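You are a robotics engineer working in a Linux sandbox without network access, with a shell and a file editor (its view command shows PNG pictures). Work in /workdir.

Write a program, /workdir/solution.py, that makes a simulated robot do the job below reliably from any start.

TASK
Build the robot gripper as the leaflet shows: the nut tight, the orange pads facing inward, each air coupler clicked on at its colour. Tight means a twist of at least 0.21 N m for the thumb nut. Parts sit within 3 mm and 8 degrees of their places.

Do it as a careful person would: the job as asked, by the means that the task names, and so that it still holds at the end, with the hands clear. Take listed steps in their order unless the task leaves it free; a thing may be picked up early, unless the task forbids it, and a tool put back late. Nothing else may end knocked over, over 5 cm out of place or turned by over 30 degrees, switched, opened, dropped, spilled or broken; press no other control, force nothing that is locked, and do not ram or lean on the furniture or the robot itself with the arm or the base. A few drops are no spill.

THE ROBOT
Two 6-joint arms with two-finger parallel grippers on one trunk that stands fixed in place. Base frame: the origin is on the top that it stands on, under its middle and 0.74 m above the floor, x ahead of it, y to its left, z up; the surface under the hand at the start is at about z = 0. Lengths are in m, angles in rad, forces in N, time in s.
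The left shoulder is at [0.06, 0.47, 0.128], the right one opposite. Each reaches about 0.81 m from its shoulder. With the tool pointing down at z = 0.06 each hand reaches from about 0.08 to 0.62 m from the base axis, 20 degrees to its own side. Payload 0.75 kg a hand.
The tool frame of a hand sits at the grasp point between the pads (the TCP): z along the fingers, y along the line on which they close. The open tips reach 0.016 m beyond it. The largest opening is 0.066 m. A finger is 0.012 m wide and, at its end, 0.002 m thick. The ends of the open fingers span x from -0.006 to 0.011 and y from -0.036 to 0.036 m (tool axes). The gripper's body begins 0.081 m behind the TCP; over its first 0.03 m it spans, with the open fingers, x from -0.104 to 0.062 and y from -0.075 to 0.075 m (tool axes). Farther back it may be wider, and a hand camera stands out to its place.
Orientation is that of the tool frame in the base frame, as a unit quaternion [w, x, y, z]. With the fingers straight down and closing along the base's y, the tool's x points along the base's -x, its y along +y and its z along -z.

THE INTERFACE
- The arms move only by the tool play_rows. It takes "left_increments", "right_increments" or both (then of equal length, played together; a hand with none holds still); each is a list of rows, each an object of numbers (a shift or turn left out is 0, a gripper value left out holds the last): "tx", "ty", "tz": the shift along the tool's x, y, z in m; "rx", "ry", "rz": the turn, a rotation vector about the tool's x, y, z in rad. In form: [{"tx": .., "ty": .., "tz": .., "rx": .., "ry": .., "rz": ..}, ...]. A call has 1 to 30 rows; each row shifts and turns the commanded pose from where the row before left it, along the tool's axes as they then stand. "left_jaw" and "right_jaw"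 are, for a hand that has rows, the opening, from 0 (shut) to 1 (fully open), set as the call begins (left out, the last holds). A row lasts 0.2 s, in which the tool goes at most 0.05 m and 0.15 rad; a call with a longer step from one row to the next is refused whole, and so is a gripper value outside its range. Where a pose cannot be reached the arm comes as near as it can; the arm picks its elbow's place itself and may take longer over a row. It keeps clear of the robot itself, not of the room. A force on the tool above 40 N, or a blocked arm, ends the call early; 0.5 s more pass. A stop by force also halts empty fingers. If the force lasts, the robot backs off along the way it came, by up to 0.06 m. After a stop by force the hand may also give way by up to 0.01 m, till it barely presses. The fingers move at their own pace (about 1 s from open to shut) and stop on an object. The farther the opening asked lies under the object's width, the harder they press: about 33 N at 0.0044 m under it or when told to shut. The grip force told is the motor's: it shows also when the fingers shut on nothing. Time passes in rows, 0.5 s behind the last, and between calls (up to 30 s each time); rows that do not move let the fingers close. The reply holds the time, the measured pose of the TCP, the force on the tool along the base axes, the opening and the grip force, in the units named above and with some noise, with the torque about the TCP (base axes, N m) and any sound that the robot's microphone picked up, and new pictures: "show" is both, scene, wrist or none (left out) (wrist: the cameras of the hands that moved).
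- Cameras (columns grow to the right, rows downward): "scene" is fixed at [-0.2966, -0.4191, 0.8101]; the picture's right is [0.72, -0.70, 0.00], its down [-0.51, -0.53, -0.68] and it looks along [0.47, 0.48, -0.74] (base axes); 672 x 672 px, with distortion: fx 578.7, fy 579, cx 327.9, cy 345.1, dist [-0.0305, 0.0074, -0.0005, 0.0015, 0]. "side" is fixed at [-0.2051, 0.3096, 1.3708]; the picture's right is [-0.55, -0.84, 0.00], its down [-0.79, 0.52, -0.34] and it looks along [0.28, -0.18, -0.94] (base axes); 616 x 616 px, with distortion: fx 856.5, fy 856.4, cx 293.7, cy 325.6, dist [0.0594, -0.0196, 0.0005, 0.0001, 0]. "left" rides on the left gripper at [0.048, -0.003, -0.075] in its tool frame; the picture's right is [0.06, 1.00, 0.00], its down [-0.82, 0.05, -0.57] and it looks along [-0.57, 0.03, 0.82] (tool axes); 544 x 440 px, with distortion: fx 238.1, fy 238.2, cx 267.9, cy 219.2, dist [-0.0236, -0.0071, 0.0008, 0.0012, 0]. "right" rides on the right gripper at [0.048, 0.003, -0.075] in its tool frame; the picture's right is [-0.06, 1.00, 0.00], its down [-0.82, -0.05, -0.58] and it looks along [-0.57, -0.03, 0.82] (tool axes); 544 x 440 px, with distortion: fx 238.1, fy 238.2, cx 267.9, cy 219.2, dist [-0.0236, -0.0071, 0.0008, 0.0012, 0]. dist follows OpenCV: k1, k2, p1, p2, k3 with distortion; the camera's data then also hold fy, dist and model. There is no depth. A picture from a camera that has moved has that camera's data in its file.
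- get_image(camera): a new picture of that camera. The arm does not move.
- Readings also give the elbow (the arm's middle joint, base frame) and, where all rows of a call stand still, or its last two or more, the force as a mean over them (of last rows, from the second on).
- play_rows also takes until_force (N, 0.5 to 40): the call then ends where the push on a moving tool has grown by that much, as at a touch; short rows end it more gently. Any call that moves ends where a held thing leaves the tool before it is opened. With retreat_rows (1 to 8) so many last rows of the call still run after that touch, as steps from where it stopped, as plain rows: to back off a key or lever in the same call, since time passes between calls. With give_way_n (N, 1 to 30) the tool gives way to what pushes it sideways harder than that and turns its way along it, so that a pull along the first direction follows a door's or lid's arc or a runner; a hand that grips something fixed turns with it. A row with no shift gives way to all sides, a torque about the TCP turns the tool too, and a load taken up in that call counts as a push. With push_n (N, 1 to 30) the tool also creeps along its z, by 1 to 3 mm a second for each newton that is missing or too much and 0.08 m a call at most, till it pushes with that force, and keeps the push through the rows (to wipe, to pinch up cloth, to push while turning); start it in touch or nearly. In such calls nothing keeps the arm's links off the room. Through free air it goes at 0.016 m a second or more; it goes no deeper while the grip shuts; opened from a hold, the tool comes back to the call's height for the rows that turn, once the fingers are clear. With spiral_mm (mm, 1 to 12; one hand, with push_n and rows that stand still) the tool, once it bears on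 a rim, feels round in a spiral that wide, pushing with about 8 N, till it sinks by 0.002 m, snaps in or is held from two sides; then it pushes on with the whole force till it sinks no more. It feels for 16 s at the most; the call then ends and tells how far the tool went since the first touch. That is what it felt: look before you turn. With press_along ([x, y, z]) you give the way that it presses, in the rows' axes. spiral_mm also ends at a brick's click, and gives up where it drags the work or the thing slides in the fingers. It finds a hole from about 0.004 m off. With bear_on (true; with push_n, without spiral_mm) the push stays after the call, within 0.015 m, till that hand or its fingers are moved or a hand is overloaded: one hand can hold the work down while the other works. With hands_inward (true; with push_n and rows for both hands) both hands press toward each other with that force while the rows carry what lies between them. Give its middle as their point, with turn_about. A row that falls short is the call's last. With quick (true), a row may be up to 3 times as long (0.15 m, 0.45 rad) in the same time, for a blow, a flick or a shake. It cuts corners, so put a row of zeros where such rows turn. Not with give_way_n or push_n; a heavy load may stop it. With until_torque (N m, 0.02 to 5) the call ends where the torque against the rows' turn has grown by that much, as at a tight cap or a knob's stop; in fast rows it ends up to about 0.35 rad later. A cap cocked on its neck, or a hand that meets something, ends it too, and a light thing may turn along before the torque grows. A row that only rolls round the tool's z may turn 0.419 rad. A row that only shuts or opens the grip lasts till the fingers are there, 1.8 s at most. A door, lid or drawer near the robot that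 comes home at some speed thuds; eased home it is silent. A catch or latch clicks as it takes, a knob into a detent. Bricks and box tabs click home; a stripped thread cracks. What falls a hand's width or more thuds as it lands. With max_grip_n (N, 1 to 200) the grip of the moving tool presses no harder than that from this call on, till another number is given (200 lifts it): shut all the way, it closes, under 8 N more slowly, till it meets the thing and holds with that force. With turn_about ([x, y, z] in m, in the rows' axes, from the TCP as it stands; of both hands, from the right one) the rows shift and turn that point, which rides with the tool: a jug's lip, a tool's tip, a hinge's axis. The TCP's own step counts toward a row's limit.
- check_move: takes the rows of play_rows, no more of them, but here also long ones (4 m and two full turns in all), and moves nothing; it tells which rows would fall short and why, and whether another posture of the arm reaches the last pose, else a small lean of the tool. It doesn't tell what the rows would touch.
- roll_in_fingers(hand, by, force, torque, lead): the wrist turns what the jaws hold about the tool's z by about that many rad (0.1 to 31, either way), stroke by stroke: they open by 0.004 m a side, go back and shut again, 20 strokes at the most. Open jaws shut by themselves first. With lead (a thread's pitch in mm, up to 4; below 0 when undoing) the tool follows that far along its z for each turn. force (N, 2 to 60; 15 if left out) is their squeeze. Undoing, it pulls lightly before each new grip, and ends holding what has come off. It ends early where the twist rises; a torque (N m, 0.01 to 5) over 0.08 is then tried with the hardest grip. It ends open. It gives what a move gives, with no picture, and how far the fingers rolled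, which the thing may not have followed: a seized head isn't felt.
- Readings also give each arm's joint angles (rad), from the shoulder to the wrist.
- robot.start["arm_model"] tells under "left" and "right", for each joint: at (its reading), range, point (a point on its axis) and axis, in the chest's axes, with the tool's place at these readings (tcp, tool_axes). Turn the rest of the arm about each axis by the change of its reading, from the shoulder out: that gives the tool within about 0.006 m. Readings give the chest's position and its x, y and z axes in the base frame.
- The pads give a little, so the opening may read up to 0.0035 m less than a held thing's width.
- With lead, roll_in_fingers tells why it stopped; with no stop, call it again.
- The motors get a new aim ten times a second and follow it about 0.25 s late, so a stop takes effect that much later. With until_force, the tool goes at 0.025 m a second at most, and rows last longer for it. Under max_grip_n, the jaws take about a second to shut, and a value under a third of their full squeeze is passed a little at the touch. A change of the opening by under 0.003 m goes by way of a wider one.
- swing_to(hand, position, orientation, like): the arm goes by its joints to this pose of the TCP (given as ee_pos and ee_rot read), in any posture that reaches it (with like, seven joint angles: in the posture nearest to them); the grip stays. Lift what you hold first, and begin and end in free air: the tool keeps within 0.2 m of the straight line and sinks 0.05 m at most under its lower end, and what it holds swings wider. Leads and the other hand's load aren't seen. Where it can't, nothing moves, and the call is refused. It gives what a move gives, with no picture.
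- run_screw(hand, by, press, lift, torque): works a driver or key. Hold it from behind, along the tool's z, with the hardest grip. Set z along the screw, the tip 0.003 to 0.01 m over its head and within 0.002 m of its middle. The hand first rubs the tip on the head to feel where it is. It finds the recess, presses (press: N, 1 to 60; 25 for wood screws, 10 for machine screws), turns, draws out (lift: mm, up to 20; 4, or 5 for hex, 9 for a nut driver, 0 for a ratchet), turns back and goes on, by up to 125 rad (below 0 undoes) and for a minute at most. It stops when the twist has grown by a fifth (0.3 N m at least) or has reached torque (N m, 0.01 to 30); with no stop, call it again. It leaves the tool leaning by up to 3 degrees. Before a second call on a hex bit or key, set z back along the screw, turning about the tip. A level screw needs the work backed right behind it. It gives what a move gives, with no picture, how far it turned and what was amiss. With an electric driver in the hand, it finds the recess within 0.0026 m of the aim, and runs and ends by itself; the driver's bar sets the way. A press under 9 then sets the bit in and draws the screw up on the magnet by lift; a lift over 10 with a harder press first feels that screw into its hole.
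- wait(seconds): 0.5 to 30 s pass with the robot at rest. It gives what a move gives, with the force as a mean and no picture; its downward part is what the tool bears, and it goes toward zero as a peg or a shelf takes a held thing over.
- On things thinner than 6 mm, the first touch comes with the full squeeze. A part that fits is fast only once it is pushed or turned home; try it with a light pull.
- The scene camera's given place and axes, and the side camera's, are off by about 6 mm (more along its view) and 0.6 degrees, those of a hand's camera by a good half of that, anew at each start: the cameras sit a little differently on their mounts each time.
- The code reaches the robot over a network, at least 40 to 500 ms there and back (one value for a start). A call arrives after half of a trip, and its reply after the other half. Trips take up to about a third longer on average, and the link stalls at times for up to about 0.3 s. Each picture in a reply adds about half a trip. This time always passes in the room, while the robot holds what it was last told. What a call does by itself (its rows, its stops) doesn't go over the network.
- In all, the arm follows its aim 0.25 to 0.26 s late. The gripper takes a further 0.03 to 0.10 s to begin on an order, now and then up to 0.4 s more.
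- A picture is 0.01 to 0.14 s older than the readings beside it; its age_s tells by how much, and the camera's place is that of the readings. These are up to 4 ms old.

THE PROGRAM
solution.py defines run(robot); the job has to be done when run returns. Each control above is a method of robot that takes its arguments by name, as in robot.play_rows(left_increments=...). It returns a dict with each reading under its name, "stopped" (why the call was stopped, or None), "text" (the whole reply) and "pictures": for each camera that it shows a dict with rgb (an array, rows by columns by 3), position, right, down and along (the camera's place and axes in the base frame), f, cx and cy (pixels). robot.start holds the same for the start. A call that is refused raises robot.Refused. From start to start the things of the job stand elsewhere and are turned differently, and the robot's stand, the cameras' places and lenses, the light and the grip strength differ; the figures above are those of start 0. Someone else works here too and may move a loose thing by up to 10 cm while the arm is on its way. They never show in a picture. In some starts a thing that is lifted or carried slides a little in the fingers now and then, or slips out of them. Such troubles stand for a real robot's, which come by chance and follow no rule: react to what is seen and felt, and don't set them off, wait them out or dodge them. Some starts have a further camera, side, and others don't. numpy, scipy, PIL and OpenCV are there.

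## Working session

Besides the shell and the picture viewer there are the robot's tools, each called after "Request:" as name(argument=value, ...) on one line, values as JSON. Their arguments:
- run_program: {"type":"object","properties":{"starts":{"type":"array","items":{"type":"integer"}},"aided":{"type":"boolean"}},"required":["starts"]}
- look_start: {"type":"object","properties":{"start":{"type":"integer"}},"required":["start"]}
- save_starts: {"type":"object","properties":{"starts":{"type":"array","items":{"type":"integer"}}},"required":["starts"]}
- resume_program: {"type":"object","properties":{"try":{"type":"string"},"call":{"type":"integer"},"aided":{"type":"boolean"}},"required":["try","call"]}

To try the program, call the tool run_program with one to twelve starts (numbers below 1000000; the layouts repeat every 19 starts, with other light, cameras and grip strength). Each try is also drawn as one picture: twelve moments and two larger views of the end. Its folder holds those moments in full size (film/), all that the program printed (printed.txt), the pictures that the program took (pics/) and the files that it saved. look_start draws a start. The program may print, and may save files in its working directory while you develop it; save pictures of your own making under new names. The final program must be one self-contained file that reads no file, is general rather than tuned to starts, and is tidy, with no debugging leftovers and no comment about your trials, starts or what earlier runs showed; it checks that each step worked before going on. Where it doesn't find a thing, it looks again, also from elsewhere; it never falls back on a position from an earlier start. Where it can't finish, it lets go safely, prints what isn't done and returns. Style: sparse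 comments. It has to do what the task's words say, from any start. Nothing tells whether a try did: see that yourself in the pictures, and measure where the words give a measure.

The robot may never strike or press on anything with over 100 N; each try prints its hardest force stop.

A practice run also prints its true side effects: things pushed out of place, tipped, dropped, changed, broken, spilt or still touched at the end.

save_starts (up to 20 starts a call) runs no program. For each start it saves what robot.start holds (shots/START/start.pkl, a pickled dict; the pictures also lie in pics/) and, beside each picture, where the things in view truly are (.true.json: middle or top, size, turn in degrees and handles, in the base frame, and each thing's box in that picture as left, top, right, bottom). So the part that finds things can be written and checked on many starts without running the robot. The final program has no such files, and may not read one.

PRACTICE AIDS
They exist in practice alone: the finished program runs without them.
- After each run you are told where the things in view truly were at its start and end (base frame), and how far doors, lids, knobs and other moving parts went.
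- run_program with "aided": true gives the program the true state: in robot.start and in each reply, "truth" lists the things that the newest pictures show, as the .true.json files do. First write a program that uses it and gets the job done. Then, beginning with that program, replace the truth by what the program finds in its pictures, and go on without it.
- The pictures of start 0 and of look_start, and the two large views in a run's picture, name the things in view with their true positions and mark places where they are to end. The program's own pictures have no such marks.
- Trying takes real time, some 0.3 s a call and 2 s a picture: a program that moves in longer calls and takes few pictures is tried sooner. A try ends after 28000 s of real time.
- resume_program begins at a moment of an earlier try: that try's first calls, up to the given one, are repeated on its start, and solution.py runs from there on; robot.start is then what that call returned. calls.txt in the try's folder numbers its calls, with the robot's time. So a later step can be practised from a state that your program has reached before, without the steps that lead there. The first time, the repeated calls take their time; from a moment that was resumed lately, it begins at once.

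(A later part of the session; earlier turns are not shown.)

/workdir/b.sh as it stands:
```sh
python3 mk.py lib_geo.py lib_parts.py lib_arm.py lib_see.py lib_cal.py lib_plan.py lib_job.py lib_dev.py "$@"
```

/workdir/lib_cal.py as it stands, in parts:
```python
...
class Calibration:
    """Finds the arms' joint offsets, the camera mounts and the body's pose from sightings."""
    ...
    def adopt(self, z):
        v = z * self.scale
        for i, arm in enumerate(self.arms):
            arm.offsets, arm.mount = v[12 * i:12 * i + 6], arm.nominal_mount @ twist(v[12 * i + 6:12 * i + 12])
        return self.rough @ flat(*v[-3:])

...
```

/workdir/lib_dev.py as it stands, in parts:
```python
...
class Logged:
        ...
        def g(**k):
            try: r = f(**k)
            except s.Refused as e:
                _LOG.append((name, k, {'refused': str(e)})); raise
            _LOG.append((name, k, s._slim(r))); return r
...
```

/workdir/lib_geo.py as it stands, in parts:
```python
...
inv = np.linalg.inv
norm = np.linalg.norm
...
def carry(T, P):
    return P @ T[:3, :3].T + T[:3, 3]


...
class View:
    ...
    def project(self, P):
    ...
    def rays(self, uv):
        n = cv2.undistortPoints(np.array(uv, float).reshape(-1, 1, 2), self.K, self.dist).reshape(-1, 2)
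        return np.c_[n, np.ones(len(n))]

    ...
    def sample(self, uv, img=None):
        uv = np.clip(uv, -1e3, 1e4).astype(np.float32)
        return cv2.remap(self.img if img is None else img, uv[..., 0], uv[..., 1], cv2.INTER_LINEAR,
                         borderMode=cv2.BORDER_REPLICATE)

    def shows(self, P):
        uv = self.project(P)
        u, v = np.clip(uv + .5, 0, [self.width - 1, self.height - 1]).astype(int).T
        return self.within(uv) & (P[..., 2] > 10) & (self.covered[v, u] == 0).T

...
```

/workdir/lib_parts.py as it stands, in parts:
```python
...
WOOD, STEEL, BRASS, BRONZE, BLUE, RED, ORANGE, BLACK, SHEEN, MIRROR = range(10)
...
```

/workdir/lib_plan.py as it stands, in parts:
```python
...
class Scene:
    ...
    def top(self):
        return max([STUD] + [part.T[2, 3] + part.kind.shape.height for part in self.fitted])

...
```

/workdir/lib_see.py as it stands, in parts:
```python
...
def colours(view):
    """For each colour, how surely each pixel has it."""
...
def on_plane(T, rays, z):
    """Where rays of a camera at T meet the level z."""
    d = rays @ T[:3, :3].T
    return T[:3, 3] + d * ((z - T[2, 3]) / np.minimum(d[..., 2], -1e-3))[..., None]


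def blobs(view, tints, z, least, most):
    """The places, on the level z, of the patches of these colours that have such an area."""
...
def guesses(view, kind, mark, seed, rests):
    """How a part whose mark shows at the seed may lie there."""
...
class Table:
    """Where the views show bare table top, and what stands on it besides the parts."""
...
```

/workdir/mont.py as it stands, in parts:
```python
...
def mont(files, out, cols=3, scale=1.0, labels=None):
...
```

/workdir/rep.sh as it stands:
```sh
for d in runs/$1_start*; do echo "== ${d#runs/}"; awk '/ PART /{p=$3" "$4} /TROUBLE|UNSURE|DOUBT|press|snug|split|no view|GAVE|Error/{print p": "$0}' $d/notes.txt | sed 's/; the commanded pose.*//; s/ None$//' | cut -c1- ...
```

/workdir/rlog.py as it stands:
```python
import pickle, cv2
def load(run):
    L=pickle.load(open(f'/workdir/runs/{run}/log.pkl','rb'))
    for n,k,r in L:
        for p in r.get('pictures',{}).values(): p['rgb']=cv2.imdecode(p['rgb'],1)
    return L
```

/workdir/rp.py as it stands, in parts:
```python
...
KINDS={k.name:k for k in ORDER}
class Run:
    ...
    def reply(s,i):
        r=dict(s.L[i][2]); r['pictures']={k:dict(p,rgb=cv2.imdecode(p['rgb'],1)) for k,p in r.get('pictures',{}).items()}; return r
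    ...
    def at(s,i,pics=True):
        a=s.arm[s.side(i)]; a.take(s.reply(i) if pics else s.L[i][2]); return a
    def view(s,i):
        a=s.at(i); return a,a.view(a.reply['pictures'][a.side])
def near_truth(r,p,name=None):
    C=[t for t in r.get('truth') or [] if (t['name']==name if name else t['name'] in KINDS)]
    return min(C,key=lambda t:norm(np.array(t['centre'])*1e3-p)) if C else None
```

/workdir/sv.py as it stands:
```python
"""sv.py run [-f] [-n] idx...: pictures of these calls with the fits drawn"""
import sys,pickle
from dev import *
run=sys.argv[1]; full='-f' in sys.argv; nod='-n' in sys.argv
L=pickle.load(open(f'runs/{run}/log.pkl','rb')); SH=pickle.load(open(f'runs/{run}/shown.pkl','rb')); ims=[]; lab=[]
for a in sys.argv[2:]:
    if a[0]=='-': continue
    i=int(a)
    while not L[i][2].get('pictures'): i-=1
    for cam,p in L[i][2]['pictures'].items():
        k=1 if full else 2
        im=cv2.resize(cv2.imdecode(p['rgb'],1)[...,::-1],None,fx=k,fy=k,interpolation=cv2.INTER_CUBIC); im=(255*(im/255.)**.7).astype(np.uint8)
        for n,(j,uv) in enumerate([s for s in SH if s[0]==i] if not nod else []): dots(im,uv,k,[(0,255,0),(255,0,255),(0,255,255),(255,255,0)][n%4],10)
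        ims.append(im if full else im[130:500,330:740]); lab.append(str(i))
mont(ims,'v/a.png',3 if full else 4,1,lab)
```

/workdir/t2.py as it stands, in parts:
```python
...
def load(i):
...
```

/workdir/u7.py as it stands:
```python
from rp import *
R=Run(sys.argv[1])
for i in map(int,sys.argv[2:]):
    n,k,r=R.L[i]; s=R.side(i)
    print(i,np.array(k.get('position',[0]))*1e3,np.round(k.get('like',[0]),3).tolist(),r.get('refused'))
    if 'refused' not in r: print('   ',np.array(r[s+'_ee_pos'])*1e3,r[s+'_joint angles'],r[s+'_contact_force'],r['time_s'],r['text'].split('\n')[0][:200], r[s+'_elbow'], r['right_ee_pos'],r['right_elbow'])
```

```bash
cd /workdir && for d in runs/014_start*; do echo "== ${d#runs/}"; grep -E "DROP|ERECT|GAVE|TROUBLE|UNSURE|Error" $d/notes.txt | sed 's/; the commanded pose.*//; s/ None$//; s/TROUBLE/T/; s/it is //' | awk '{ $1=$1; print }' | cut -c1-125 | awk '{k=$2$3$4$5$6} /DROP/{delete c} c[k]++<2' | head -22; done > o1.txt; wc o1.txt; head -130 o1.txt
```

```text
 159 1518 9099 o1.txt
== 014_start19
74 DROP jaw slide [ 209.2 -116.63 119.05] None slide(221,-164,13 y126 t0) slide(272,259,13 y38 t0) slide(366,-67,13 y179 t0)
110 ERECTED jaw slide
122 DROP jaw sensor [ 267.86 -110.17 176.4 ] None sensor(269,-159,6 y-2 t90)
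158 ERECTED jaw sensor
170 DROP gripper finger [ 155.68 -136.81 97.05] None finger(380,114,26 y-41 t0) finger(296,-276,26 y-144 t0) finger(150,-104,
206 ERECT gripper finger right 12.30 -94.02 [[ -0.32 0.56 0.77] | [288.58 33.18 6.27]]
227 ERECT gripper finger left 2.03 -46.09 [[ 0. 0. 1. ] | [258.24 125.75 0. ]]
248 ERECTED gripper finger
258 T it slipped out of the fingers
332 T play_rows was refused: row 1 steps farther than a row can; nothing moved
338 T the arm was stopped stopped in row 1 (left hand): the held thing left the tool
414 T the arm was stopped stopped (left hand): the held thing left the tool
517 DROP jaw slide [189.7 -22.49 158.31] None slide(221,-164,13 y127 t0) slide(218,-138,10 y131 t90) slide(142,37,51 y98 t0)
583 DROP jaw slide [127.55 -28.73 133.06] None slide(130,-30,63 y-142 t0) slide(218,-138,10 y131 t90) slide(142,37,51 y98 t0)
601 GAVE UP on the assembly
== 014_start20
76 DROP gripper finger [185.84 -13.03 118.05] None finger(319,-93,26 y-121 t0) finger(155,-23,26 y120 t0) finger(191,-263,26 
112 ERECTED gripper finger
123 T play_rows was refused: row 1 steps farther than a row can; nothing moved
179 DROP round cover [220.92 192.15 107.64] None cover(204,225,5 y154 t0)
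215 ERECTED round cover
232 DROP piston [415.58 160.91 98.73] None piston(430,169,14 y-114 t0)
268 ERECTED piston
596 DROP gripper finger [329.79 -5.87 183.43] None finger(319,-93,26 y-121 t0) finger(155,-23,26 y120 t0) finger(297,-42,65 y
614 GAVE UP on the assembly
== 014_start21
82 DROP thumb nut [170.45 221.4 90.78] None nut(182,248,9 y-56 t0)
118 ERECTED thumb nut
129 DROP piston [308.01 -58.53 181.16] None piston(328,-71,14 y-70 t0)
165 ERECTED piston
178 DROP jaw slide [247.29 246.44 110.88] None slide(262,-106,13 y-31 t0) slide(372,39,13 y111 t0) slide(265,256,13 y-147 t0)
214 ERECTED jaw slide
613 DROP gripper finger [193.18 33.25 208.93] None finger(113,17,76 y-133 t0) finger(249,-179,26 y-136 t0) finger(148,15,72 y
627 GAVE UP on the assembly
== 014_start22
74 DROP jaw sensor [ 237.39 -266.4 164.73] None sensor(278,-312,6 y-119 t90)
110 ERECTED jaw sensor
125 T the arm was stopped stopped (right hand): the held thing left the tool
166 T no longer there
217 DROP jaw slide [228.39 243.52 113.96] None slide(220,280,13 y-19 t0) slide(413,178,13 y-69 t0) slide(330,-34,9 y58 t106)
253 ERECT jaw slide right 3.08 -54.01 [[ 0.14 0. 0.99] | [ 253.75 -223.75 0. ]]
281 ERECTED jaw slide
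290 T it slipped out of the fingers
339 DROP thumb nut [ 155.88 -251.48 145.98] None nut(152,-275,9 y-66 t180)
375 ERECTED thumb nut
579 T the nut is not between the fingers
630 T the nut is not between the fingers
857 GAVE UP the nut is not between the fingers
== 014_start23
75 DROP jaw slide [384.98 229.96 136.51] None slide(306,37,13 y-159 t0) slide(311,87,13 y-16 t0) slide(410,253,13 y-161 t0)
111 ERECTED jaw slide
123 DROP blue air coupler [191.81 -24.59 129.62] None coupler(199,-72,14 y-7 t0)
159 ERECTED blue air coupler
172 DROP jaw sensor [ 267.94 -171.83 158.85] None sensor(240,-195,6 y82 t90)
208 ERECTED jaw sensor
551 DROP gripper finger [206.75 72.25 186.94] None finger(150,22,76 y-103 t0) finger(277,18,11 y13 t82) finger(269,-118,26 y9
607 DROP gripper finger [131.07 92.59 198.18] None finger(150,22,76 y-103 t0) finger(277,18,11 y13 t82) finger(166,97,66 y92 
616 GAVE UP on the assembly
== 014_start24
76 DROP bronze ring [325.09 237.29 148.06] None ring(335,251,7 y-150 t0)
112 ERECTED bronze ring
124 DROP jaw slide [386.64 229.76 120.3 ] None slide(189,224,13 y20 t0) slide(419,251,13 y-155 t0) slide(362,189,13 y120 t0)
160 ERECTED jaw slide
175 DROP jaw sensor [309.78 119.01 134.74] None sensor(360,114,6 y-125 t90)
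211 ERECTED jaw sensor
308 DROP jaw slide [169.71 60.8 133.92] None slide(217,91,51 y67 t0) slide(201,102,63 y-81 t0) slide(362,189,13 y120 t0)
325 GAVE UP on the assembly
== 014_start25
77 DROP gripper finger [ 144.33 -134.46 131.53] None finger(253,-274,26 y-178 t0) finger(78,-147,11 y34 t82) finger(114,-257,
113 ERECT gripper finger right 1.26 -58.01 [[ 0.06 0.03 1. ] | [250.22 148.37 0. ]]
151 T not in sight
187 ERECT gripper finger left 4.07 60.98 [[ -0.22 -0.13 0.97] | [282.56 152.61 2.52]]
212 ERECT gripper finger left 1.22 46.05 [[ 0. -0. 1. ] | [ 277.71 -122.55 0. ]]
233 ERECTED gripper finger
245 DROP jaw slide [194.16 269.28 137.09] None slide(190,289,13 y102 t0) slide(417,59,13 y-178 t0) slide(199,-89,13 y125 t0)
281 ERECTED jaw slide
292 T play_rows was refused: row 1 steps farther than a row can; nothing moved
351 DROP red air coupler [ 327.79 -127.44 131.32] None coupler(328,-171,14 y114 t0)
387 ERECTED red air coupler
399 DROP piston [326.62 23.72 138.73] None piston(330,70,52 y169 t180)
416 GAVE UP on the assembly
== 014_start26
79 DROP jaw sensor [ 301.16 -239.74 95.72] None sensor(285,-225,6 y31 t90)
115 ERECTED jaw sensor
119 T no longer there
159 T the arm was stopped stopped (left hand): the force on the tool passed its limit at 44 N (the readings are from after th
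198 T the arm was stopped stopped (left hand): the force on the tool passed its limit at 40 N (the readings are from after th
248 DROP jaw slide [250.6 270.79 123.87] None slide(79,-55,13 y-171 t0) slide(101,351,13 y6 t0) slide(257,306,13 y-141 t0)
284 ERECTED jaw slide
299 DROP piston [164.63 219.87 151.75] None piston(152,246,14 y38 t0)
335 ERECTED piston
421 T the arm was stopped stopped (left hand): the held thing left the tool
745 T play_rows was refused: row 1 steps farther than a row can; nothing moved
828 DROP blue air coupler [287.74 -15.51 180.21] None coupler(274,-21,64 y-119 t0)
863 T not in sight
899 T not in sight
1079 GAVE UP not in sight
== 014_start27
74 DROP jaw sensor [ 277.07 -138.6 103.01] None sensor(290,-126,6 y24 t90)
110 ERECTED jaw sensor
124 DROP round cover [155.85 295.8 129.72] None cover(160,300,5 y-125 t0)
160 ERECTED round cover
176 DROP thumb nut [139.97 87.81 120.82] None nut(134,124,9 y8 t0)
212 ERECTED thumb nut
253 DROP bronze ring [178.4 -69.79 133.78] None ring(175,-66,57 y-87 t0)
270 GAVE UP on the assembly
== 014_start28
78 DROP jaw sensor [187.21 -5.85 141.5 ] None sensor(157,-2,6 y-177 t90)
114 ERECTED jaw sensor
126 DROP gripper finger [235.79 281.32 157.14] None finger(225,353,11 y-89 t82) finger(282,-233,26 y-101 t0) finger(211,-89,2
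162 ERECT gripper finger left 2.67 46.01 [[ 0. -0. 1. ] | [301.81 -49.02 0. ]]
182 T the grasp missed
219 ERECT gripper finger left 3.69 -58.02 [[ 0.07 0. 1. ] | [300.03 -49.02 0. ]]
239 T the grasp missed
276 ERECT gripper finger left 4.49 -58.03 [[ 0.07 0. 1. ] | [300.03 -49.02 0. ]]
284 T play_rows was refused: row 1 steps farther than a row can; nothing moved
322 ERECT gripper finger left 3.13 -58.00 [[ 0.07 0. 1. ] | [300.05 -49.02 0. ]]
341 T not in sight
375 ERECT gripper finger right 6.40 -68.98 [[ 0. 0.26 0.97] | [330.98 -53.53 2.52]]
393 T not in sight
429 ERECT gripper finger right 2.50 -46.00 [[ 0. 0. 1. ] | [ 283.18 -150.98 0. ]]
448 ERECTED gripper finger
464 DROP round cover [277.59 280.57 121.37] None cover(280,299,5 y94 t0)
500 ERECTED round cover
510 T it slipped out of the fingers
619 T the arm was stopped stopped (left hand): the held thing left the tool
885 T it slipped out of the fingers
938 DROP gripper finger [288.91 5.86 173.32] None finger(278,-154,26 y0 t0) finger(297,-55,11 y99 t105) finger(252,-101,11 y1
1006 DROP gripper finger [289.22 29.05 182.38] None finger(248,-14,11 y32 t82) finger(298,-59,11 y101 t105) finger(252,-101,1
```

```bash
cd /workdir && tail -29 o1.txt; cat > u2.py <<'E'
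from rp import *
import glob,os
for d in sorted(glob.glob('runs/%s_start*'%sys.argv[1])):
    run=os.path.basename(d)
    N=open(d+'/notes.txt').read().split('\n')
    idx=[int(n.split()[0]) for n in N if 'TROUBLE it slipped' in n or 'TROUBLE' in n and 'left the tool' in n]
    if not idx: continue
    L=pickle.load(open(d+'/log.pkl','rb'))
    for i in idx:
        n,k,r=L[i]; side=k.get('hand') or ('left' if 'left_increments' in k else 'right')
        j=i
        while not (L[j][1].get(side+'_jaw')==0): j-=1
        t=near_truth(L[j][2],np.array(L[j][2][side+'_ee_pos'])*1e3); B=[x for m in range(i) for x in L[m][2].get('truth') or [] if 'body' in x['name']][-1]
        ok=[m for m in range(j,i+1) if 'refused' not in L[m][2]]
        print(run[4:],i,t['name'],n[:5],'dt %.1f'%(r['time_s']-L[j][2]['time_s']),'z',[round(L[m][2][side+'_ee_pos'][2]*1e3) for m in ok][-6:],'to body',round(norm(np.array(r[side+'_ee_pos'][:2])-B['centre'][:2])*1e3),r.get('heard'))
E
python3 u2.py '01[34]'
```

```text
== 014_start29
76 DROP gripper finger [ 379.54 -116.76 120.91] None finger(143,-337,26 y-18 t0) finger(407,-191,11 y140 t82) finger(176,14,2
112 ERECT gripper finger right 7.73 69.98 [[ 0.2 0.35 0.91] | [197.51 88.98 3.96]]
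134 ERECT gripper finger left 1.43 -57.99 [[ 0.03 -0.06 1. ] | [378.37 129.77 0. ]]
155 ERECT gripper finger left 0.10 24.00 [[ 0. 0. 1. ] | [252.73 -72.56 0. ]]
159 T no longer there
195 ERECTED gripper finger
208 DROP piston [ 383.57 -260.01 93.71] None piston(383,-280,14 y-148 t0)
244 ERECTED piston
255 DROP bronze ring [172.07 112.38 102.14] None ring(155,132,7 y175 t0)
291 ERECTED bronze ring
499 DROP thumb nut [357.58 -1.33 131.17] None nut(297,470,14 y98 t90)
555 T no longer there
595 T no longer there
711 T the body is not in sight
790 GAVE UP no longer there
== 014_start30
62 T preparing the sightings of the body do not agree
122 T not in sight
170 DROP bronze ring [164.89 72.84 144.26] None ring(128,102,7 y50 t0)
206 ERECTED bronze ring
218 DROP round cover [328.79 263.63 149.84] None cover(328,272,5 y-160 t0)
254 ERECTED round cover
263 T it slipped out of the fingers
312 DROP jaw sensor [ 221.26 -120.63 172.13] None sensor(225,-182,6 y41 t90)
348 ERECTED jaw sensor
393 T it slipped out of the fingers
752 DROP gripper finger [262.3 25.74 207.49] None finger(262,13,87 y112 t16) finger(310,-13,76 y-13 t0) finger(243,-34,76 y-1
757 GAVE UP on the assembly
start1 137 piston swing dt 3.3 z [33, 52, 183] to body 448 thud
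start18 148 jaw slide play_ dt 1.9 z [31, 52] to body 190 None
start18 246 jaw slide swing dt 4.3 z [31, 49, 231] to body 137 None
start18 371 round cover swing dt 6.7 z [18, 38, 120, 108] to body 4 thud
start4 73 piston swing dt 4.7 z [37, 57, 152, 125] to body 1 thud
start7 123 bronze ring swing dt 4.5 z [22, 40, 119, 125] to body 232 thud
start19 258 piston swing dt 3.7 z [36, 56, 119] to body 425 None
start19 338 bronze ring play_ dt 8.4 z [140, 130, 73, 72, 28, 28] to body 144 None
start19 414 jaw slide swing dt 4.9 z [30, 50, 119, 122] to body 299 None
start22 125 jaw slide swing dt 4.5 z [36, 54, 108] to body 171 None
start22 290 thumb nut swing dt 3.7 z [27, 46, 140] to body 184 None
start26 421 jaw slide swing dt 6.0 z [31, 50, 120, 146] to body 42 thud
start28 510 piston swing dt 2.9 z [34, 55, 118] to body 255 None
start28 619 jaw slide swing dt 4.6 z [30, 49, 156] to body 44 None
start28 885 gripper finger play_ dt 1.6 z [52, 72] to body 184 None
start30 263 jaw sensor swing dt 3.2 z [45, 65, 162] to body 237 thud, thud
start30 393 bronze ring play_ dt 1.4 z [22, 41] to body 177 None
```

```bash
cd /workdir && awk '$1>=113 && $1<=245' runs/014_start26/notes.txt | grep -vE "SURVEY" | cut -c1-330 | head -30; python3 u7.py 014_start26 156 157 158 159 | cut -c1-260
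```

```text
115 BODY 0.80 [249.27 -41.04  -0.62 163.93]
115 STOCK 16 True cover(329,392)1.83 piston(174,82)1.81 slide(80,-52)1.80 slide(47,185)1.74 finger(254,-329)1.72 nut(257,104)1.68 finger(344,-321)1.67 finger(256,-174)1.67 slide(103,351)1.66 red(366,-242)1.65 blue(201,-173)1.64 ring(284,199)1.63 sensor(271,-205)1.43
115 ERECTED jaw sensor
118 STOCK 1 True slide(47,184)1.74
119   seen 1.74 [-0.16 -1.51  0.1 ] 0.02 [ 2.69 -0.37 -0.02 -0.    0.    0.01]
119 TROUBLE it is no longer there None
156 BODY 0.82 [249.17 -40.49  -0.51 163.93]
156 STOCK 16 True cover(329,392)1.84 slide(80,-52)1.82 piston(174,82)1.82 finger(254,-329)1.72 slide(103,351)1.68 nut(259,106)1.68 finger(256,-174)1.67 blue(201,-172)1.65 red(366,-242)1.64 finger(344,-321)1.64 ring(283,199)1.63 sensor(288,-224,t90)1.47 slide(236,688)1.21
159 TROUBLE the arm was stopped stopped (left hand): the force on the tool passed its limit at 44 N (the readings are from after the stop); the commanded pose is now the measured one
195 BODY 0.80 [249.62 -40.77  -0.71 163.89]
195 STOCK 16 True cover(329,392)1.84 piston(174,82)1.81 slide(80,-52)1.80 finger(254,-329)1.72 nut(258,104)1.70 finger(344,-321)1.67 slide(102,351)1.67 red(366,-242)1.67 finger(257,-174)1.66 blue(201,-173)1.64 ring(284,199)1.61 sensor(288,-225,t90)1.46 slide(235,687)1.21
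198 TROUBLE the arm was stopped stopped (left hand): the force on the tool passed its limit at 40 N (the readings are from after the stop); the commanded pose is now the measured one
234 BODY 0.88 [246.41 -39.93  -1.96 164.02]
234 STOCK 16 True cover(329,392)1.85 slide(81,-52)1.84 slide(102,351)1.80 finger(254,-328)1.78 slide(-16,185)1.77 finger(344,-322)1.75 finger(257,-174)1.70 nut(259,105)1.69 ring(284,199)1.68 piston(173,82)1.66 red(365,-242)1.63 blue(200,-172)1.58 sensor(285,-232)1.44
238 STOCK 1 True slide(-17,180)1.71
239   seen 1.71 [-1.45 -5.92  0.16] 0.60 [-0.39  1.54 -0.32 -0.   -0.   -0.  ]
244   grip 11.00 [1.17 0.04 0.13]
244   held 0.61 px 0.00 [ 3.3  0.1 -0.2] t0 11.00
245   held 0.67 px 0.40 [ 3.6 -0.4  0.2] t0 11.00
156 [0.] [0] None
    [ 239.4 -343.6  240.9] [0.644, -0.45, 0.0, 1.967, -0.033, 1.641, 0.646] [1.5, 1.8, 1.6] 303.2 time_s: 303.2 [-0.0021, -0.516, 0.4241] [0.2394, -0.3436, 0.2409] [-0.0021, -0.516, 0.4241]
157 [0.] [0] None
    [270.3 502.1 275.5] [-0.124, -0.48, 0.0, 1.871, -0.03, 1.735, -0.185] [-1.0, 0.0, -0.8] 334.6 time_s: 334.6 [-0.0249, 0.459, 0.422] [0.2374, -0.3446, 0.2398] [-0.0031, -0.517, 0.4241]
158 [ 267.84 -504.01  279.89] [-0.129, -0.487, 0.0, 1.861, -0.035, 1.747, -0.129] None
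    [ 267.4 -502.6  271.6] [-0.122, -0.478, 0.0, 1.883, -0.035, 1.744, -0.12] [-0.3, 0.6, -1.2] 336.5 time_s: 336.5 [-0.0252, -0.4603, 0.4219] [0.2674, -0.5026, 0.2716] [-0.0252, -0.4603, 0.4219]
159 [233.95 695.52 100.7 ] [-0.9, -0.157, 0.0, 2.187, -0.023, 1.091, 2.271] None
    [293.3 520.1 249. ] [-0.208, -0.435, 0.0, 1.929, -0.005, 1.588, 0.33] [-0.5, -1.0, -1.9] 338.2 time_s: 338.2 [-0.011, 0.4552, 0.4251] [0.2674, -0.5027, 0.2721] [-0.0252, -0.4603, 0.4219]
```

```bash
cd /workdir && python3 - <<'E'
import pickle,cv2,numpy as np
from dev import *
ims=[];lab=[]
for run,i in (('014_start26',79),('014_start26',828)):
    L=pickle.load(open(f'runs/{run}/log.pkl','rb'))
    for cam,p in L[i][2]['pictures'].items(): ims.append(cv2.resize(cv2.imdecode(p['rgb'],1)[...,::-1],(600,600))); lab.append(cam+str(i))
    print(L[159][2]['left_torque'],L[159][2]['text'][-300:])
mont(ims[:3],'v/a.png',3,1,lab)
E
```

```text
[-0.05, -0.03, 0.03] 03, 0.4219]
chest position: [-0.0, -0.0, 0.1278]
chest axes: [[1.0, 0.0, 0.0], [0.0, 1.0, 0.0], [0.0, 0.0, 1.0]]
stops so far: 1, the hardest at 44 N
stopped (left hand): the force on the tool passed its limit at 44 N (the readings are from after the stop); the commanded pose is now the measured one
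[-0.05, -0.03, 0.03] 03, 0.4219]
chest position: [-0.0, -0.0, 0.1278]
chest axes: [[1.0, 0.0, 0.0], [0.0, 1.0, 0.0], [0.0, 0.0, 1.0]]
stops so far: 1, the hardest at 44 N
stopped (left hand): the force on the tool passed its limit at 44 N (the readings are from after the stop); the commanded pose is now the measured one
```

View /workdir/v/a.png

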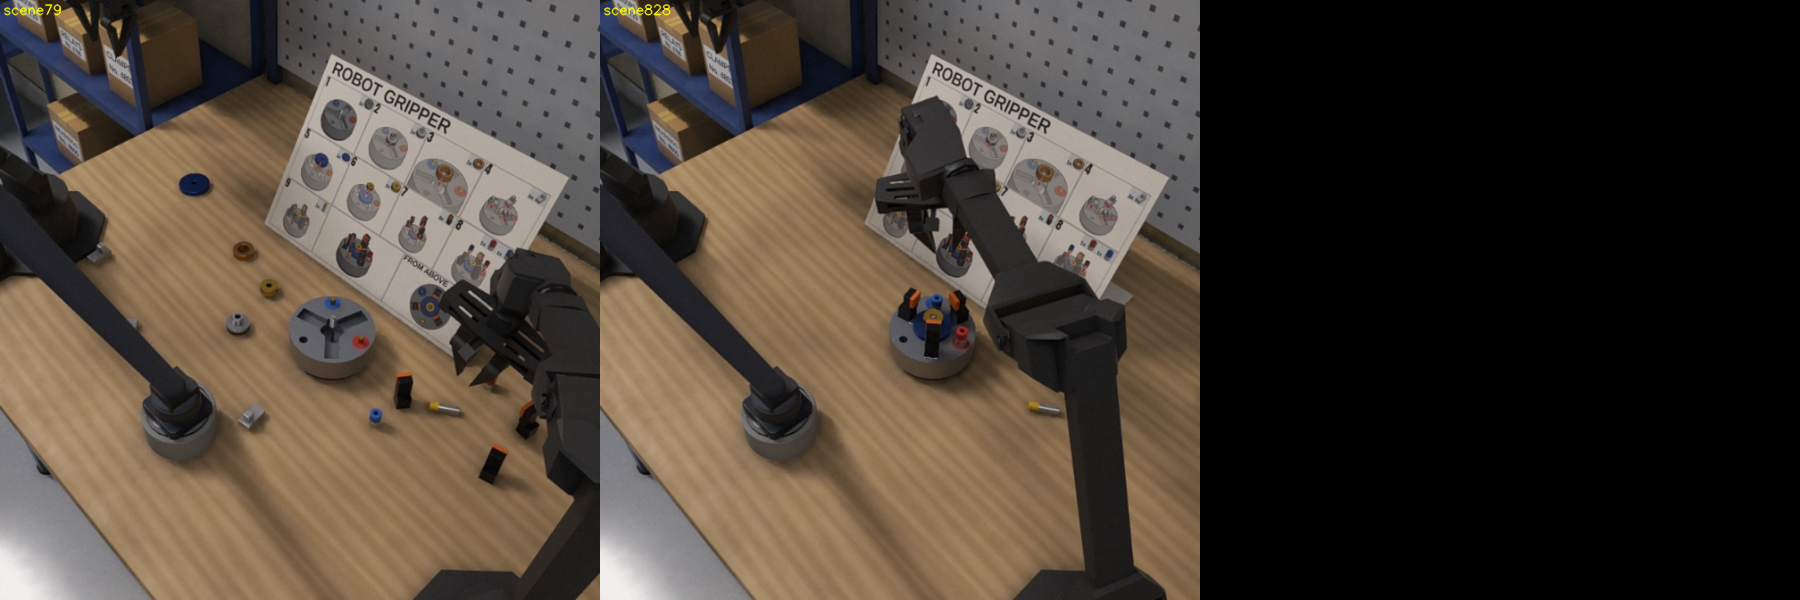

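```bash
cd /workdir && cat > u11.py <<'E'
from rp import *
import json,glob
for i in range(19):
    S=pickle.load(open(f'shots/{i}/start.pkl','rb')); v=View(S['pictures']['scene'])
    th={t['name']:t['centre'] for f in glob.glob(f'shots/{i}/pics/*.true.json') for t in json.load(open(f))['things'] if 'centre' in t}
    P=np.dstack(np.meshgrid(np.arange(150,700,5.),np.arange(400,800,5.),[0.]) ).reshape(80,110,3) if 0 else np.stack(np.meshgrid(np.arange(150,700,5.),np.arange(400,800,5.),[0.]),-1)[:,:,0]
    w=v.sample(v.project(carry(inv(v.T),P)),colours(v)[WOOD])>.5
    edge=[P[np.where(w[:,c])[0].max(),c,1] if w[:,c].any() else 0 for c in (20,30,40)]
    print(i,edge,th.get('carton of clamps'),th.get('parts bin'))
S=pickle.load(open('shots/7/start.pkl','rb')); v=View(S['pictures']['scene'])
print(on_plane(v.T,v.rays([[143*1.12,130*1.12],[270*1.12,80*1.12]]),0))
E
python3 u11.py; for d in runs/01[34]_start*; do grep -h " STOCK 16" $d/notes.txt | head -1; done | tr ' ' '\n' | grep "(" | sed 's/.*(\(-*[0-9]*\),\(-*[0-9]*\).*/\1 \2/' | awk 'NR==1{a=b=$1;c=d=$2}{if($1<a)a=$1;if($1>b)b=$1;if($2<c)c=$2;if($2>d)d=$2}END{print a,b,c,d}'
```

```text
0 [np.float64(570.0), np.float64(735.0), np.float64(550.0)] None [0.585, -0.52, 0.063]
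1 [np.float64(580.0), np.float64(575.0), np.float64(675.0)] None None
2 [np.float64(540.0), np.float64(690.0), np.float64(665.0)] None None
3 [np.float64(580.0), np.float64(640.0), np.float64(795.0)] None [0.635, -0.47, 0.063]
4 [np.float64(545.0), np.float64(680.0), np.float64(715.0)] None None
5 [np.float64(655.0), np.float64(795.0), np.float64(795.0)] None None
6 [np.float64(590.0), np.float64(795.0), np.float64(795.0)] None None
7 [np.float64(545.0), np.float64(575.0), np.float64(575.0)] None [0.535, -0.47, 0.063]
8 [np.float64(525.0), np.float64(670.0), np.float64(680.0)] None [0.585, -0.52, 0.063]
9 [np.float64(650.0), np.float64(630.0), np.float64(635.0)] None None
10 [np.float64(605.0), np.float64(610.0), np.float64(665.0)] None None
11 [np.float64(685.0), np.float64(720.0), np.float64(680.0)] None None
12 [np.float64(590.0), np.float64(595.0), np.float64(750.0)] None None
13 [0, np.float64(495.0), 0] None None
14 [np.float64(720.0), np.float64(795.0), np.float64(520.0)] None None
15 [np.float64(615.0), np.float64(700.0), np.float64(725.0)] None [0.585, -0.52, 0.063]
16 [np.float64(540.0), np.float64(625.0), np.float64(710.0)] None None
17 [np.float64(545.0), np.float64(560.0), np.float64(610.0)] None [0.635, -0.52, 0.063]
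18 [np.float64(590.0), np.float64(590.0), np.float64(590.0)] None None
[[ 903.61 1103.48    0.  ]
 [1559.43 1144.26    0.  ]]
46 580 -391 438
```

```bash
cd /workdir && cat > u11.py <<'E'
from rp import *
import glob,os
from dev import mont
R=Run('014_start26'); v=View(R.reply(79)['pictures']['scene']); k=v.width/600
print(on_plane(v.T,v.rays([[143*k,130*k],[270*k,80*k],[40*k,185*k]]),0).round())
ims=[];lab=[]
for run in ['014_start26','014_start21','014_start28','014_start20']:
    R=Run(run); idx=[int(n.split()[0]) for n in R.notes if ' SURVEY ' in n][:16]
    V=[R.at(i).view(R.reply(i)) for i in idx]; T=Table(V)
    im=np.dstack([T.taken*200,T.bare*200,T.bare*0]).astype(np.uint8)
    for y in (-500,500,550,600): im[int((y+700)/5)]=(255,255,255)
    ims.append(cv2.resize(im.transpose(1,0,2)[::-1,::-1],None,fx=2,fy=2,interpolation=0)); lab.append(run)
mont(ims,'v/a.png',2,1,lab)
E
python3 u11.py
```

```text
[[345. 641.   0.]
 [655. 607.   0.]
 [104. 627.   0.]]
```

View /workdir/v/a.png

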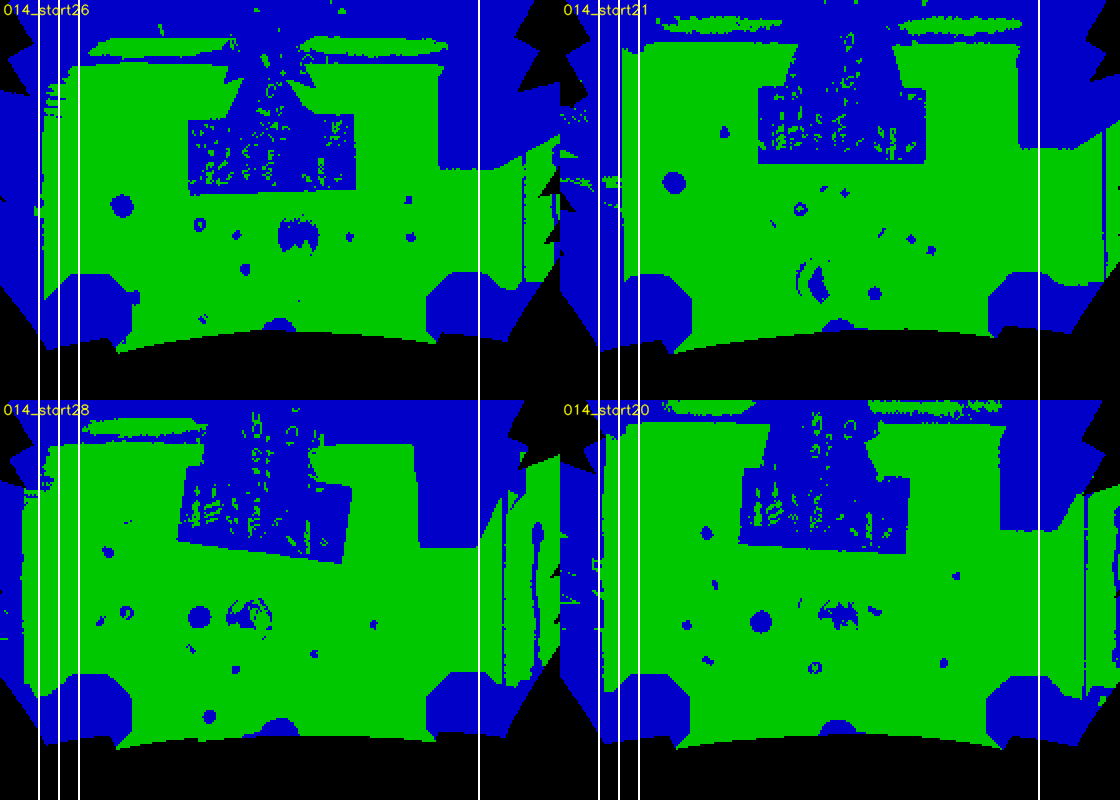

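```bash
cd /workdir && sh b.sh && cat > u12.py <<'E'
"""collect surveys with toppled parts"""
from rp import *
import glob,os
out=[]; seen=set()
for d in sorted(glob.glob('runs/01[34]_start*')):
    run=os.path.basename(d); R=Run(run)
    cal=[n for n in R.notes if ' CAL ' in n]; Calibration(R.arms,np.eye(4)).adopt(np.array(eval(cal[-1].split(' CAL ')[1])))
    idx=[]
    for n in R.notes:
        if ' SURVEY ' in n: idx.append(int(n.split()[0]))
        elif ' STOCK ' in n and int(n.split()[2])>5:
            k=int(n.split()[2]); I=idx[-k:]
            th={(t['name'],round(t['centre'][0],2),round(t['centre'][1],2)):t for i in I for t in R.L[i][2]['truth'] if t['name'] in KINDS and t['tilt']>10 and -.01<t['centre'][2]<.03}
            for key,t in th.items():
                if (run,key) in seen: continue
                seen.add((run,key)); V=[]
                for i in I:
                    a=R.at(i); v=a.view(a.reply); c=carry(inv(v.T),np.array(t['centre'])*1e3)
                    if v.shows(c[None])[0] and norm(c)<560: V.append((i,R.L[i][2]['pictures'][a.side],v.T,cv2.imencode('.png',v.covered)[1]))
                out.append((run,t,V)); print(len(out)-1,run,I[-1],t['name'],np.array(t['centre'])*1e3,t['yaw'],t['tilt'],len(V))
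pickle.dump(out,open('top.pkl','wb'))
E
python3 u12.py; python3 -c "
import pickle; print(pickle.load(open('/workdir/top.pkl','rb'))[1][1])"
```

```text
0 013_start18 283 jaw slide [471. -69.  10.] 159.0 90 9
1 014_start19 158 jaw sensor [ 269. -159.    6.] -2.0 90 4
2 014_start19 206 gripper finger [ 150. -104.   11.] -120.0 82 4
3 014_start19 569 jaw slide [ 218. -138.   10.] 131.0 90 5
4 014_start22 110 jaw sensor [ 278. -312.    6.] -119.0 90 4
5 014_start22 162 jaw slide [330. -34.   9.] 58.0 106 7
6 014_start22 327 thumb nut [ 120. -154.    9.] -63.0 180 3
7 014_start22 375 thumb nut [ 152. -275.    9.] -66.0 180 4
8 014_start23 208 jaw sensor [ 240. -195.    6.] 82.0 90 4
9 014_start23 594 gripper finger [277.  18.  11.] 13.0 82 4
10 014_start24 211 jaw sensor [360. 114.   6.] -125.0 90 6
11 014_start25 113 gripper finger [  78. -147.   11.] 34.0 82 3
12 014_start25 187 gripper finger [217. 133.  11.] -150.0 105 6
13 014_start26 115 jaw sensor [ 285. -225.    6.] 31.0 90 6
14 014_start27 110 jaw sensor [ 290. -126.    6.] 24.0 90 6
15 014_start28 114 jaw sensor [157.  -2.   6.] -177.0 90 6
16 014_start28 162 gripper finger [225. 353.  11.] -89.0 82 3
17 014_start28 219 gripper finger [221. 352.  11.] -80.0 82 3
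18 014_start28 276 gripper finger [215. 350.  11.] -70.0 82 3
19 014_start28 375 gripper finger [260. -51.  11.] -180.0 105 3
20 014_start28 429 gripper finger [329. -89.  11.] 89.0 82 7
21 014_start28 924 gripper finger [ 252. -101.   11.] 164.0 82 4
22 014_start28 991 gripper finger [297. -55.  11.] 99.0 105 7
23 014_start28 1059 gripper finger [248. -14.  11.] 32.0 82 5
24 014_start28 1191 gripper finger [234. -45.  10.] -179.0 90 6
25 014_start29 112 gripper finger [ 407. -191.   11.] 140.0 82 8
26 014_start30 300 jaw sensor [ 129. -177.    6.] 38.0 90 3
27 014_start30 348 jaw sensor [ 225. -182.    6.] 41.0 90 5
{'name': 'jaw sensor', 'centre': [0.269, -0.159, 0.006], 'size': [0.012, 0.012, 0.042], 'yaw': -2.0, 'tilt': 90, 'foot_top_z': [-0.001, 0.013]}
```

```bash
cd /workdir && cat > u13.py <<'E'
from rp import *
from dev import mont
D=pickle.load(open('top.pkl','rb')); ims=[];lab=[]
def mk(x):
    i,p,T,cov=x; v=View(dict(p,rgb=cv2.imdecode(p['rgb'],1))); v.T=T; v.covered=cv2.imdecode(cov,0); return v
if __name__=='__main__':
  for j in map(int,sys.argv[1:]):
    run,t,V=D[j]; k=KINDS[t['name']]; c=np.array(t['centre'])*1e3
    V=sorted(map(mk,V),key=lambda v:norm(v.T[:3,3]-c))[:4]
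    for v in V:
        u,w=v.project(carry(inv(v.T),c)).astype(int); im=cv2.getRectSubPix(v.img.astype(np.uint8),(56,56),(float(u),float(w)))
        ims.append(cv2.resize(im[...,::-1],None,fx=3.5,fy=3.5,interpolation=cv2.INTER_CUBIC)); 
        best=[max([g.score for m in k.marks for seed in blobs(v,m.tints,m.at[2],.2*m.area,2.5*m.area) if norm(seed[:2]-c[:2])<60 for g in guesses(v,k,m,seed,[r])],default=0) for r in [np.eye(4)]+k.falls]
        lab.append('%d '%j+' '.join('%.2f'%b for b in best))
  mont(ims,'v/a.png',8,1,lab)
E
python3 u13.py 1 4 8 10 13 14 15 27 6 7
```

```text
(no output)
```

View /workdir/v/a.png

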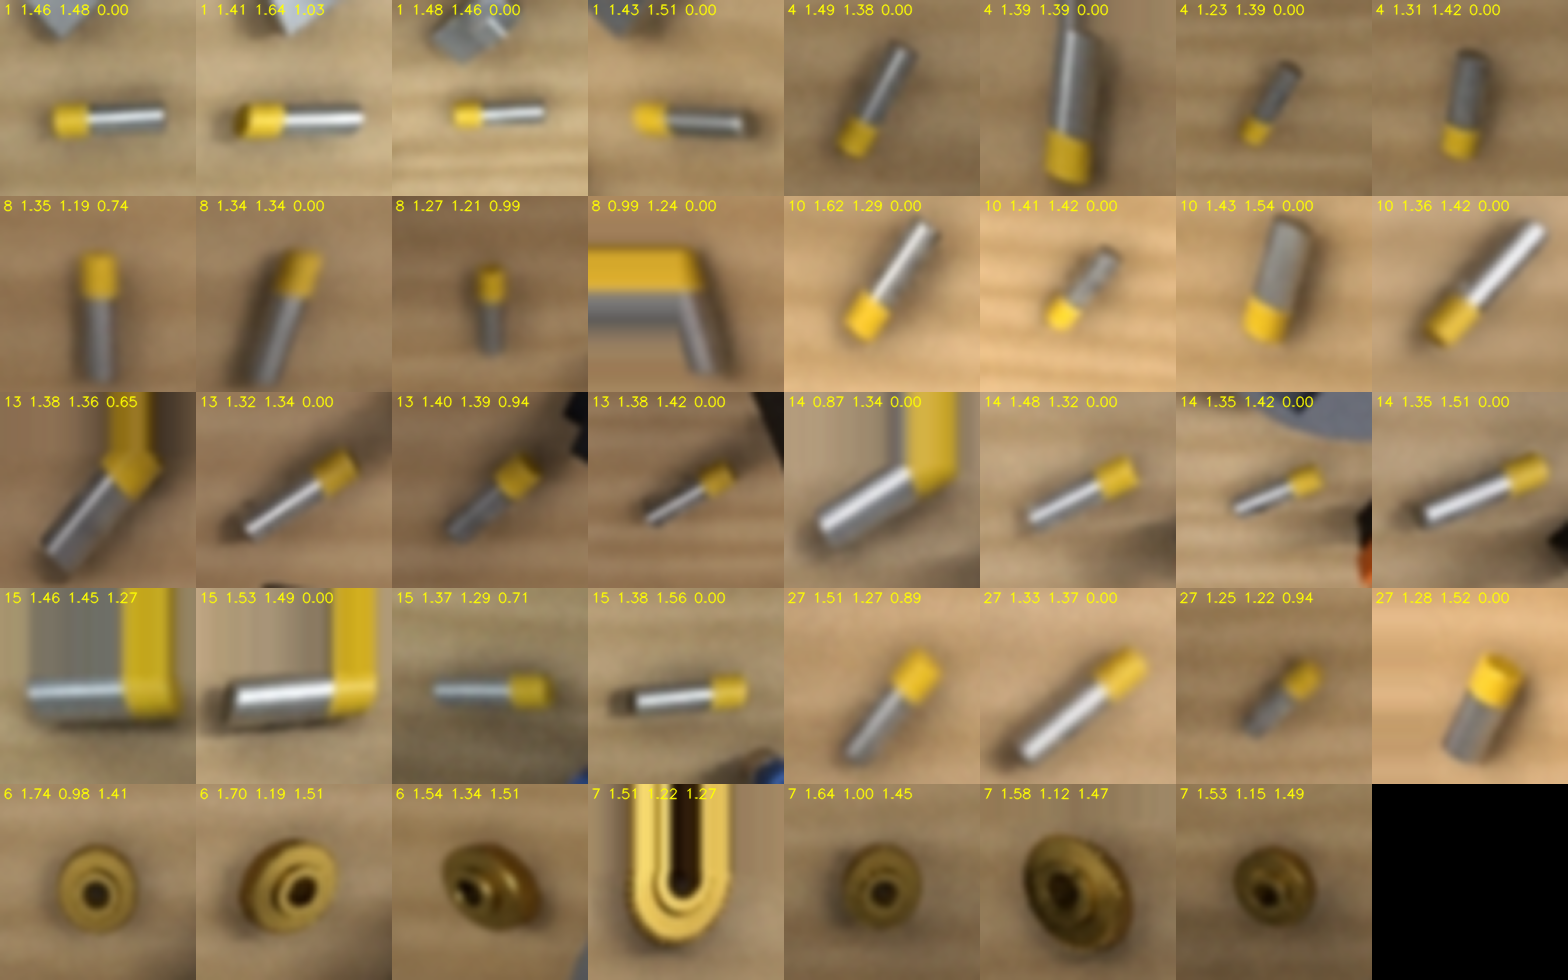

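```bash
cd /workdir && grep -E "PART thumb|STOCK 1 .*nut|seen|grip " runs/014_start22/notes.txt | grep -A3 -E "nut" | cut -c1-110 | head -16; python3 sv.py 014_start22 -n 331 332 337 338
```

```text
256 STOCK 1 False slide(334,-37,t90)1.68 nut(323,-93)1.62
257   seen 1.68 [-0.82 -0.54 -0.13] 0.55 [ 0.52  0.63  0.6   0.    0.02 -0.  ]
267   grip 11.00 [-1.89 -0.28  0.1 ]
284 STOCK 1 False nut(323,-93)1.87
285   seen 1.87 [0.03 0.63 0.05] 0.55 [-0.32  0.15  0.07 -0.   -0.   -0.  ]
288   grip 26.80 [-1.5   0.07 -1.  ]
331 STOCK 1 False nut(122,-154)1.65
332   seen 1.65 [ 0.04 -0.12 -0.23] 0.54 [-0.45 -0.57 -1.41 -0.   -0.   -0.  ]
335   grip 26.40 [-0.01 -0.35  0.09]
379   seen 1.97 [-0.12 -0.47 -0.21] 0.72 [ 0.38  0.3  -0.79 -0.   -0.   -0.  ]
--
542 PART thumb nut right 0.10 0.00 False 942.50
547 STOCK 1 False nut(153,-276)1.61
548   seen 1.61 [ 0.66 -0.41 -0.22] 0.47 [-0.72  0.14 -1.21  0.   -0.   -0.  ]
551   grip 26.80 [-0.02 -0.69  0.76]
```

View /workdir/v/a.png

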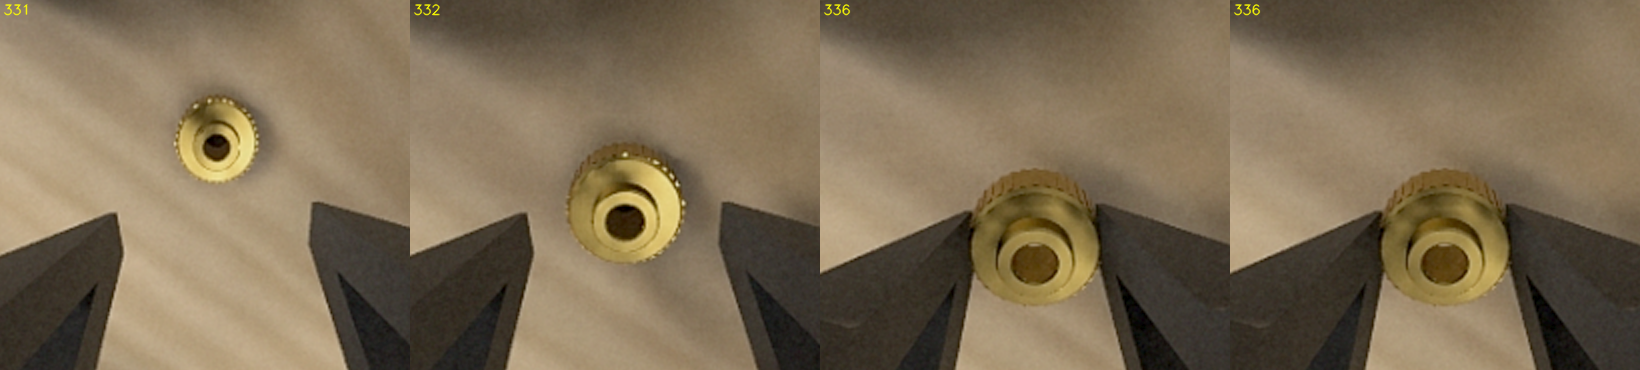

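```bash
cd /workdir && (awk '$1>=113 && $1<=152' runs/014_start25/notes.txt; awk '($1>=162 && $1<=183) || ($1>=276 && $1<=285) || ($1>=322 && $1<=342)|| ($1>=375 && $1<=394)' runs/014_start28/notes.txt;  awk '$1>=112 && $1<=160' runs/014_start29/notes.txt) | grep -vE "SURVEY|STOCK 1[0-9]|BODY" | cut -c1-130; python3 sv.py 014_start28 168 169 182 333 340
```

```text
113 ERECT gripper finger right 1.26 -58.01 [[  0.06   0.03   1.  ] |  [250.22 148.37   0.  ]]
117 STOCK 1 False finger(80,-149,t82)1.59
118   seen 1.59 [-1.93 -0.88 -0.03] 0.78 [-0.91 -0.09  1.73  0.    0.    0.  ]
128   grip 19.10 [-1.22 -0.42 -0.53]
128   held 0.64 px 0.00 [2.9 3.1 1. ] t82 19.10
129   held 0.69 px 0.09 [3.2 3.3 0.4] t82 19.10
133   held 0.64 px 0.35 [ 4.1  1.6 -0.4] t160 19.10
151 STOCK 1 True 
151 TROUBLE it is not in sight None
162 ERECT gripper finger left 2.67 46.01 [[  0.    -0.     1.  ] |  [301.81 -49.02   0.  ]]
166 STOCK 1 False finger(226,349,t82)1.76
167   seen 1.76 [ 0.01 -1.3  -0.3 ] 0.84 [ 0.46 -0.27  0.54 -0.   -0.   -0.  ]
182   grip 0.00 [-12.03   3.54 -17.52]
182 TROUBLE the grasp missed None
276 ERECT gripper finger left 4.49 -58.03 [[  0.07   0.     1.  ] |  [300.03 -49.02   0.  ]]
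281 STOCK 1 False finger(216,350,t82)1.52
282   seen 1.52 [-0.13  0.81 -0.03] 0.71 [-0.35 -0.19 -0.33  0.   -0.    0.  ]
284 TROUBLE play_rows was refused: row 1 steps farther than a row can; nothing moved None
322 ERECT gripper finger left 3.13 -58.00 [[  0.07   0.     1.  ] |  [300.05 -49.02   0.  ]]
326 STOCK 1 True finger(215,348,t82)1.66
327   seen 1.66 [ 0.44 -0.11 -0.27] 0.72 [-0.48 -0.17  0.53 -0.01  0.   -0.  ]
330   grip 19.40 [ 0.12 -0.74 -0.43]
330   held 0.65 px 0.00 [ 2.4 -0.6  0.1] t82 19.40
331   held 0.65 px 0.25 [ 2.4 -0.3 -0.5] t82 19.40
334   held 0.68 px 0.25 [ 3.7 -1.1 -2.5] t159 19.40
341 STOCK 1 True 
341 TROUBLE it is not in sight None
375 ERECT gripper finger right 6.40 -68.98 [[  0.     0.26   0.97] |  [330.98 -53.53   2.52]]
378 STOCK 1 True finger(261,-48,t105)1.78 finger(214,-89)1.54
379   seen 1.78 [0.33 0.71 0.07] 0.81 [-0.58 -0.25  0.12 -0.   -0.   -0.  ]
383   grip 19.40 [-0.92  0.46 -1.2 ]
383   held 0.80 px 0.00 [ 1.8 -1.4  1.7] t105 19.40
384   held 0.79 px 0.07 [ 1.4 -1.4  1.7] t105 19.40
387   held 0.74 px 0.76 [ 0.9  1.9 -1.4] t15 19.40
393 STOCK 1 True 
393 TROUBLE it is not in sight None
112 ERECT gripper finger right 7.73 69.98 [[  0.2    0.35   0.91] |  [197.51  88.98   3.96]]
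116 STOCK 1 False finger(406,-193,t82)1.68
117   seen 1.68 [-0.46 -2.71 -0.22] 0.79 [-1.5  -0.18 -1.14  0.    0.    0.  ]
122   grip 18.50 [-0.27  0.72 -0.32]
122   held 0.79 px 0.00 [-1.1 -0.9 -1.5] t82 18.50
123   held 0.84 px 0.05 [-2.  -1.3 -1.8] t82 18.50
127   held 0.82 px 0.37 [-3.5 -3.  -0.6] t23 18.50
134 STOCK 1 True finger(214,118,t82)1.20 finger(210,108,t24)1.11
134 ERECT gripper finger left 1.43 -57.99 [[  0.03  -0.06   1.  ] |  [378.37 129.77   0.  ]]
138 STOCK 1 True finger(213,115,t82)1.77 finger(210,108,t24)1.11
139   seen 1.77 [-0.65 -3.17 -0.07] 0.85 [-1.14 -0.23 -0.55  0.01 -0.    0.  ]
143   grip 19.20 [-0.25 -0.93  0.57]
143   held 0.85 px 0.00 [0.1 4.1 0.2] t82 19.20
144   held 0.89 px 0.11 [ 0.7  3.1 -0.8] t82 19.20
146 swing split
149   held 0.88 px 0.97 [ 2.4 -1.6 -2. ] t3 19.20
155 STOCK 1 True finger(381,126)1.84
155 ERECT gripper finger left 0.10 24.00 [[  0.     0.     1.  ] |  [252.73 -72.56   0.  ]]
159 STOCK 1 True 
159 TROUBLE it is no longer there None
```

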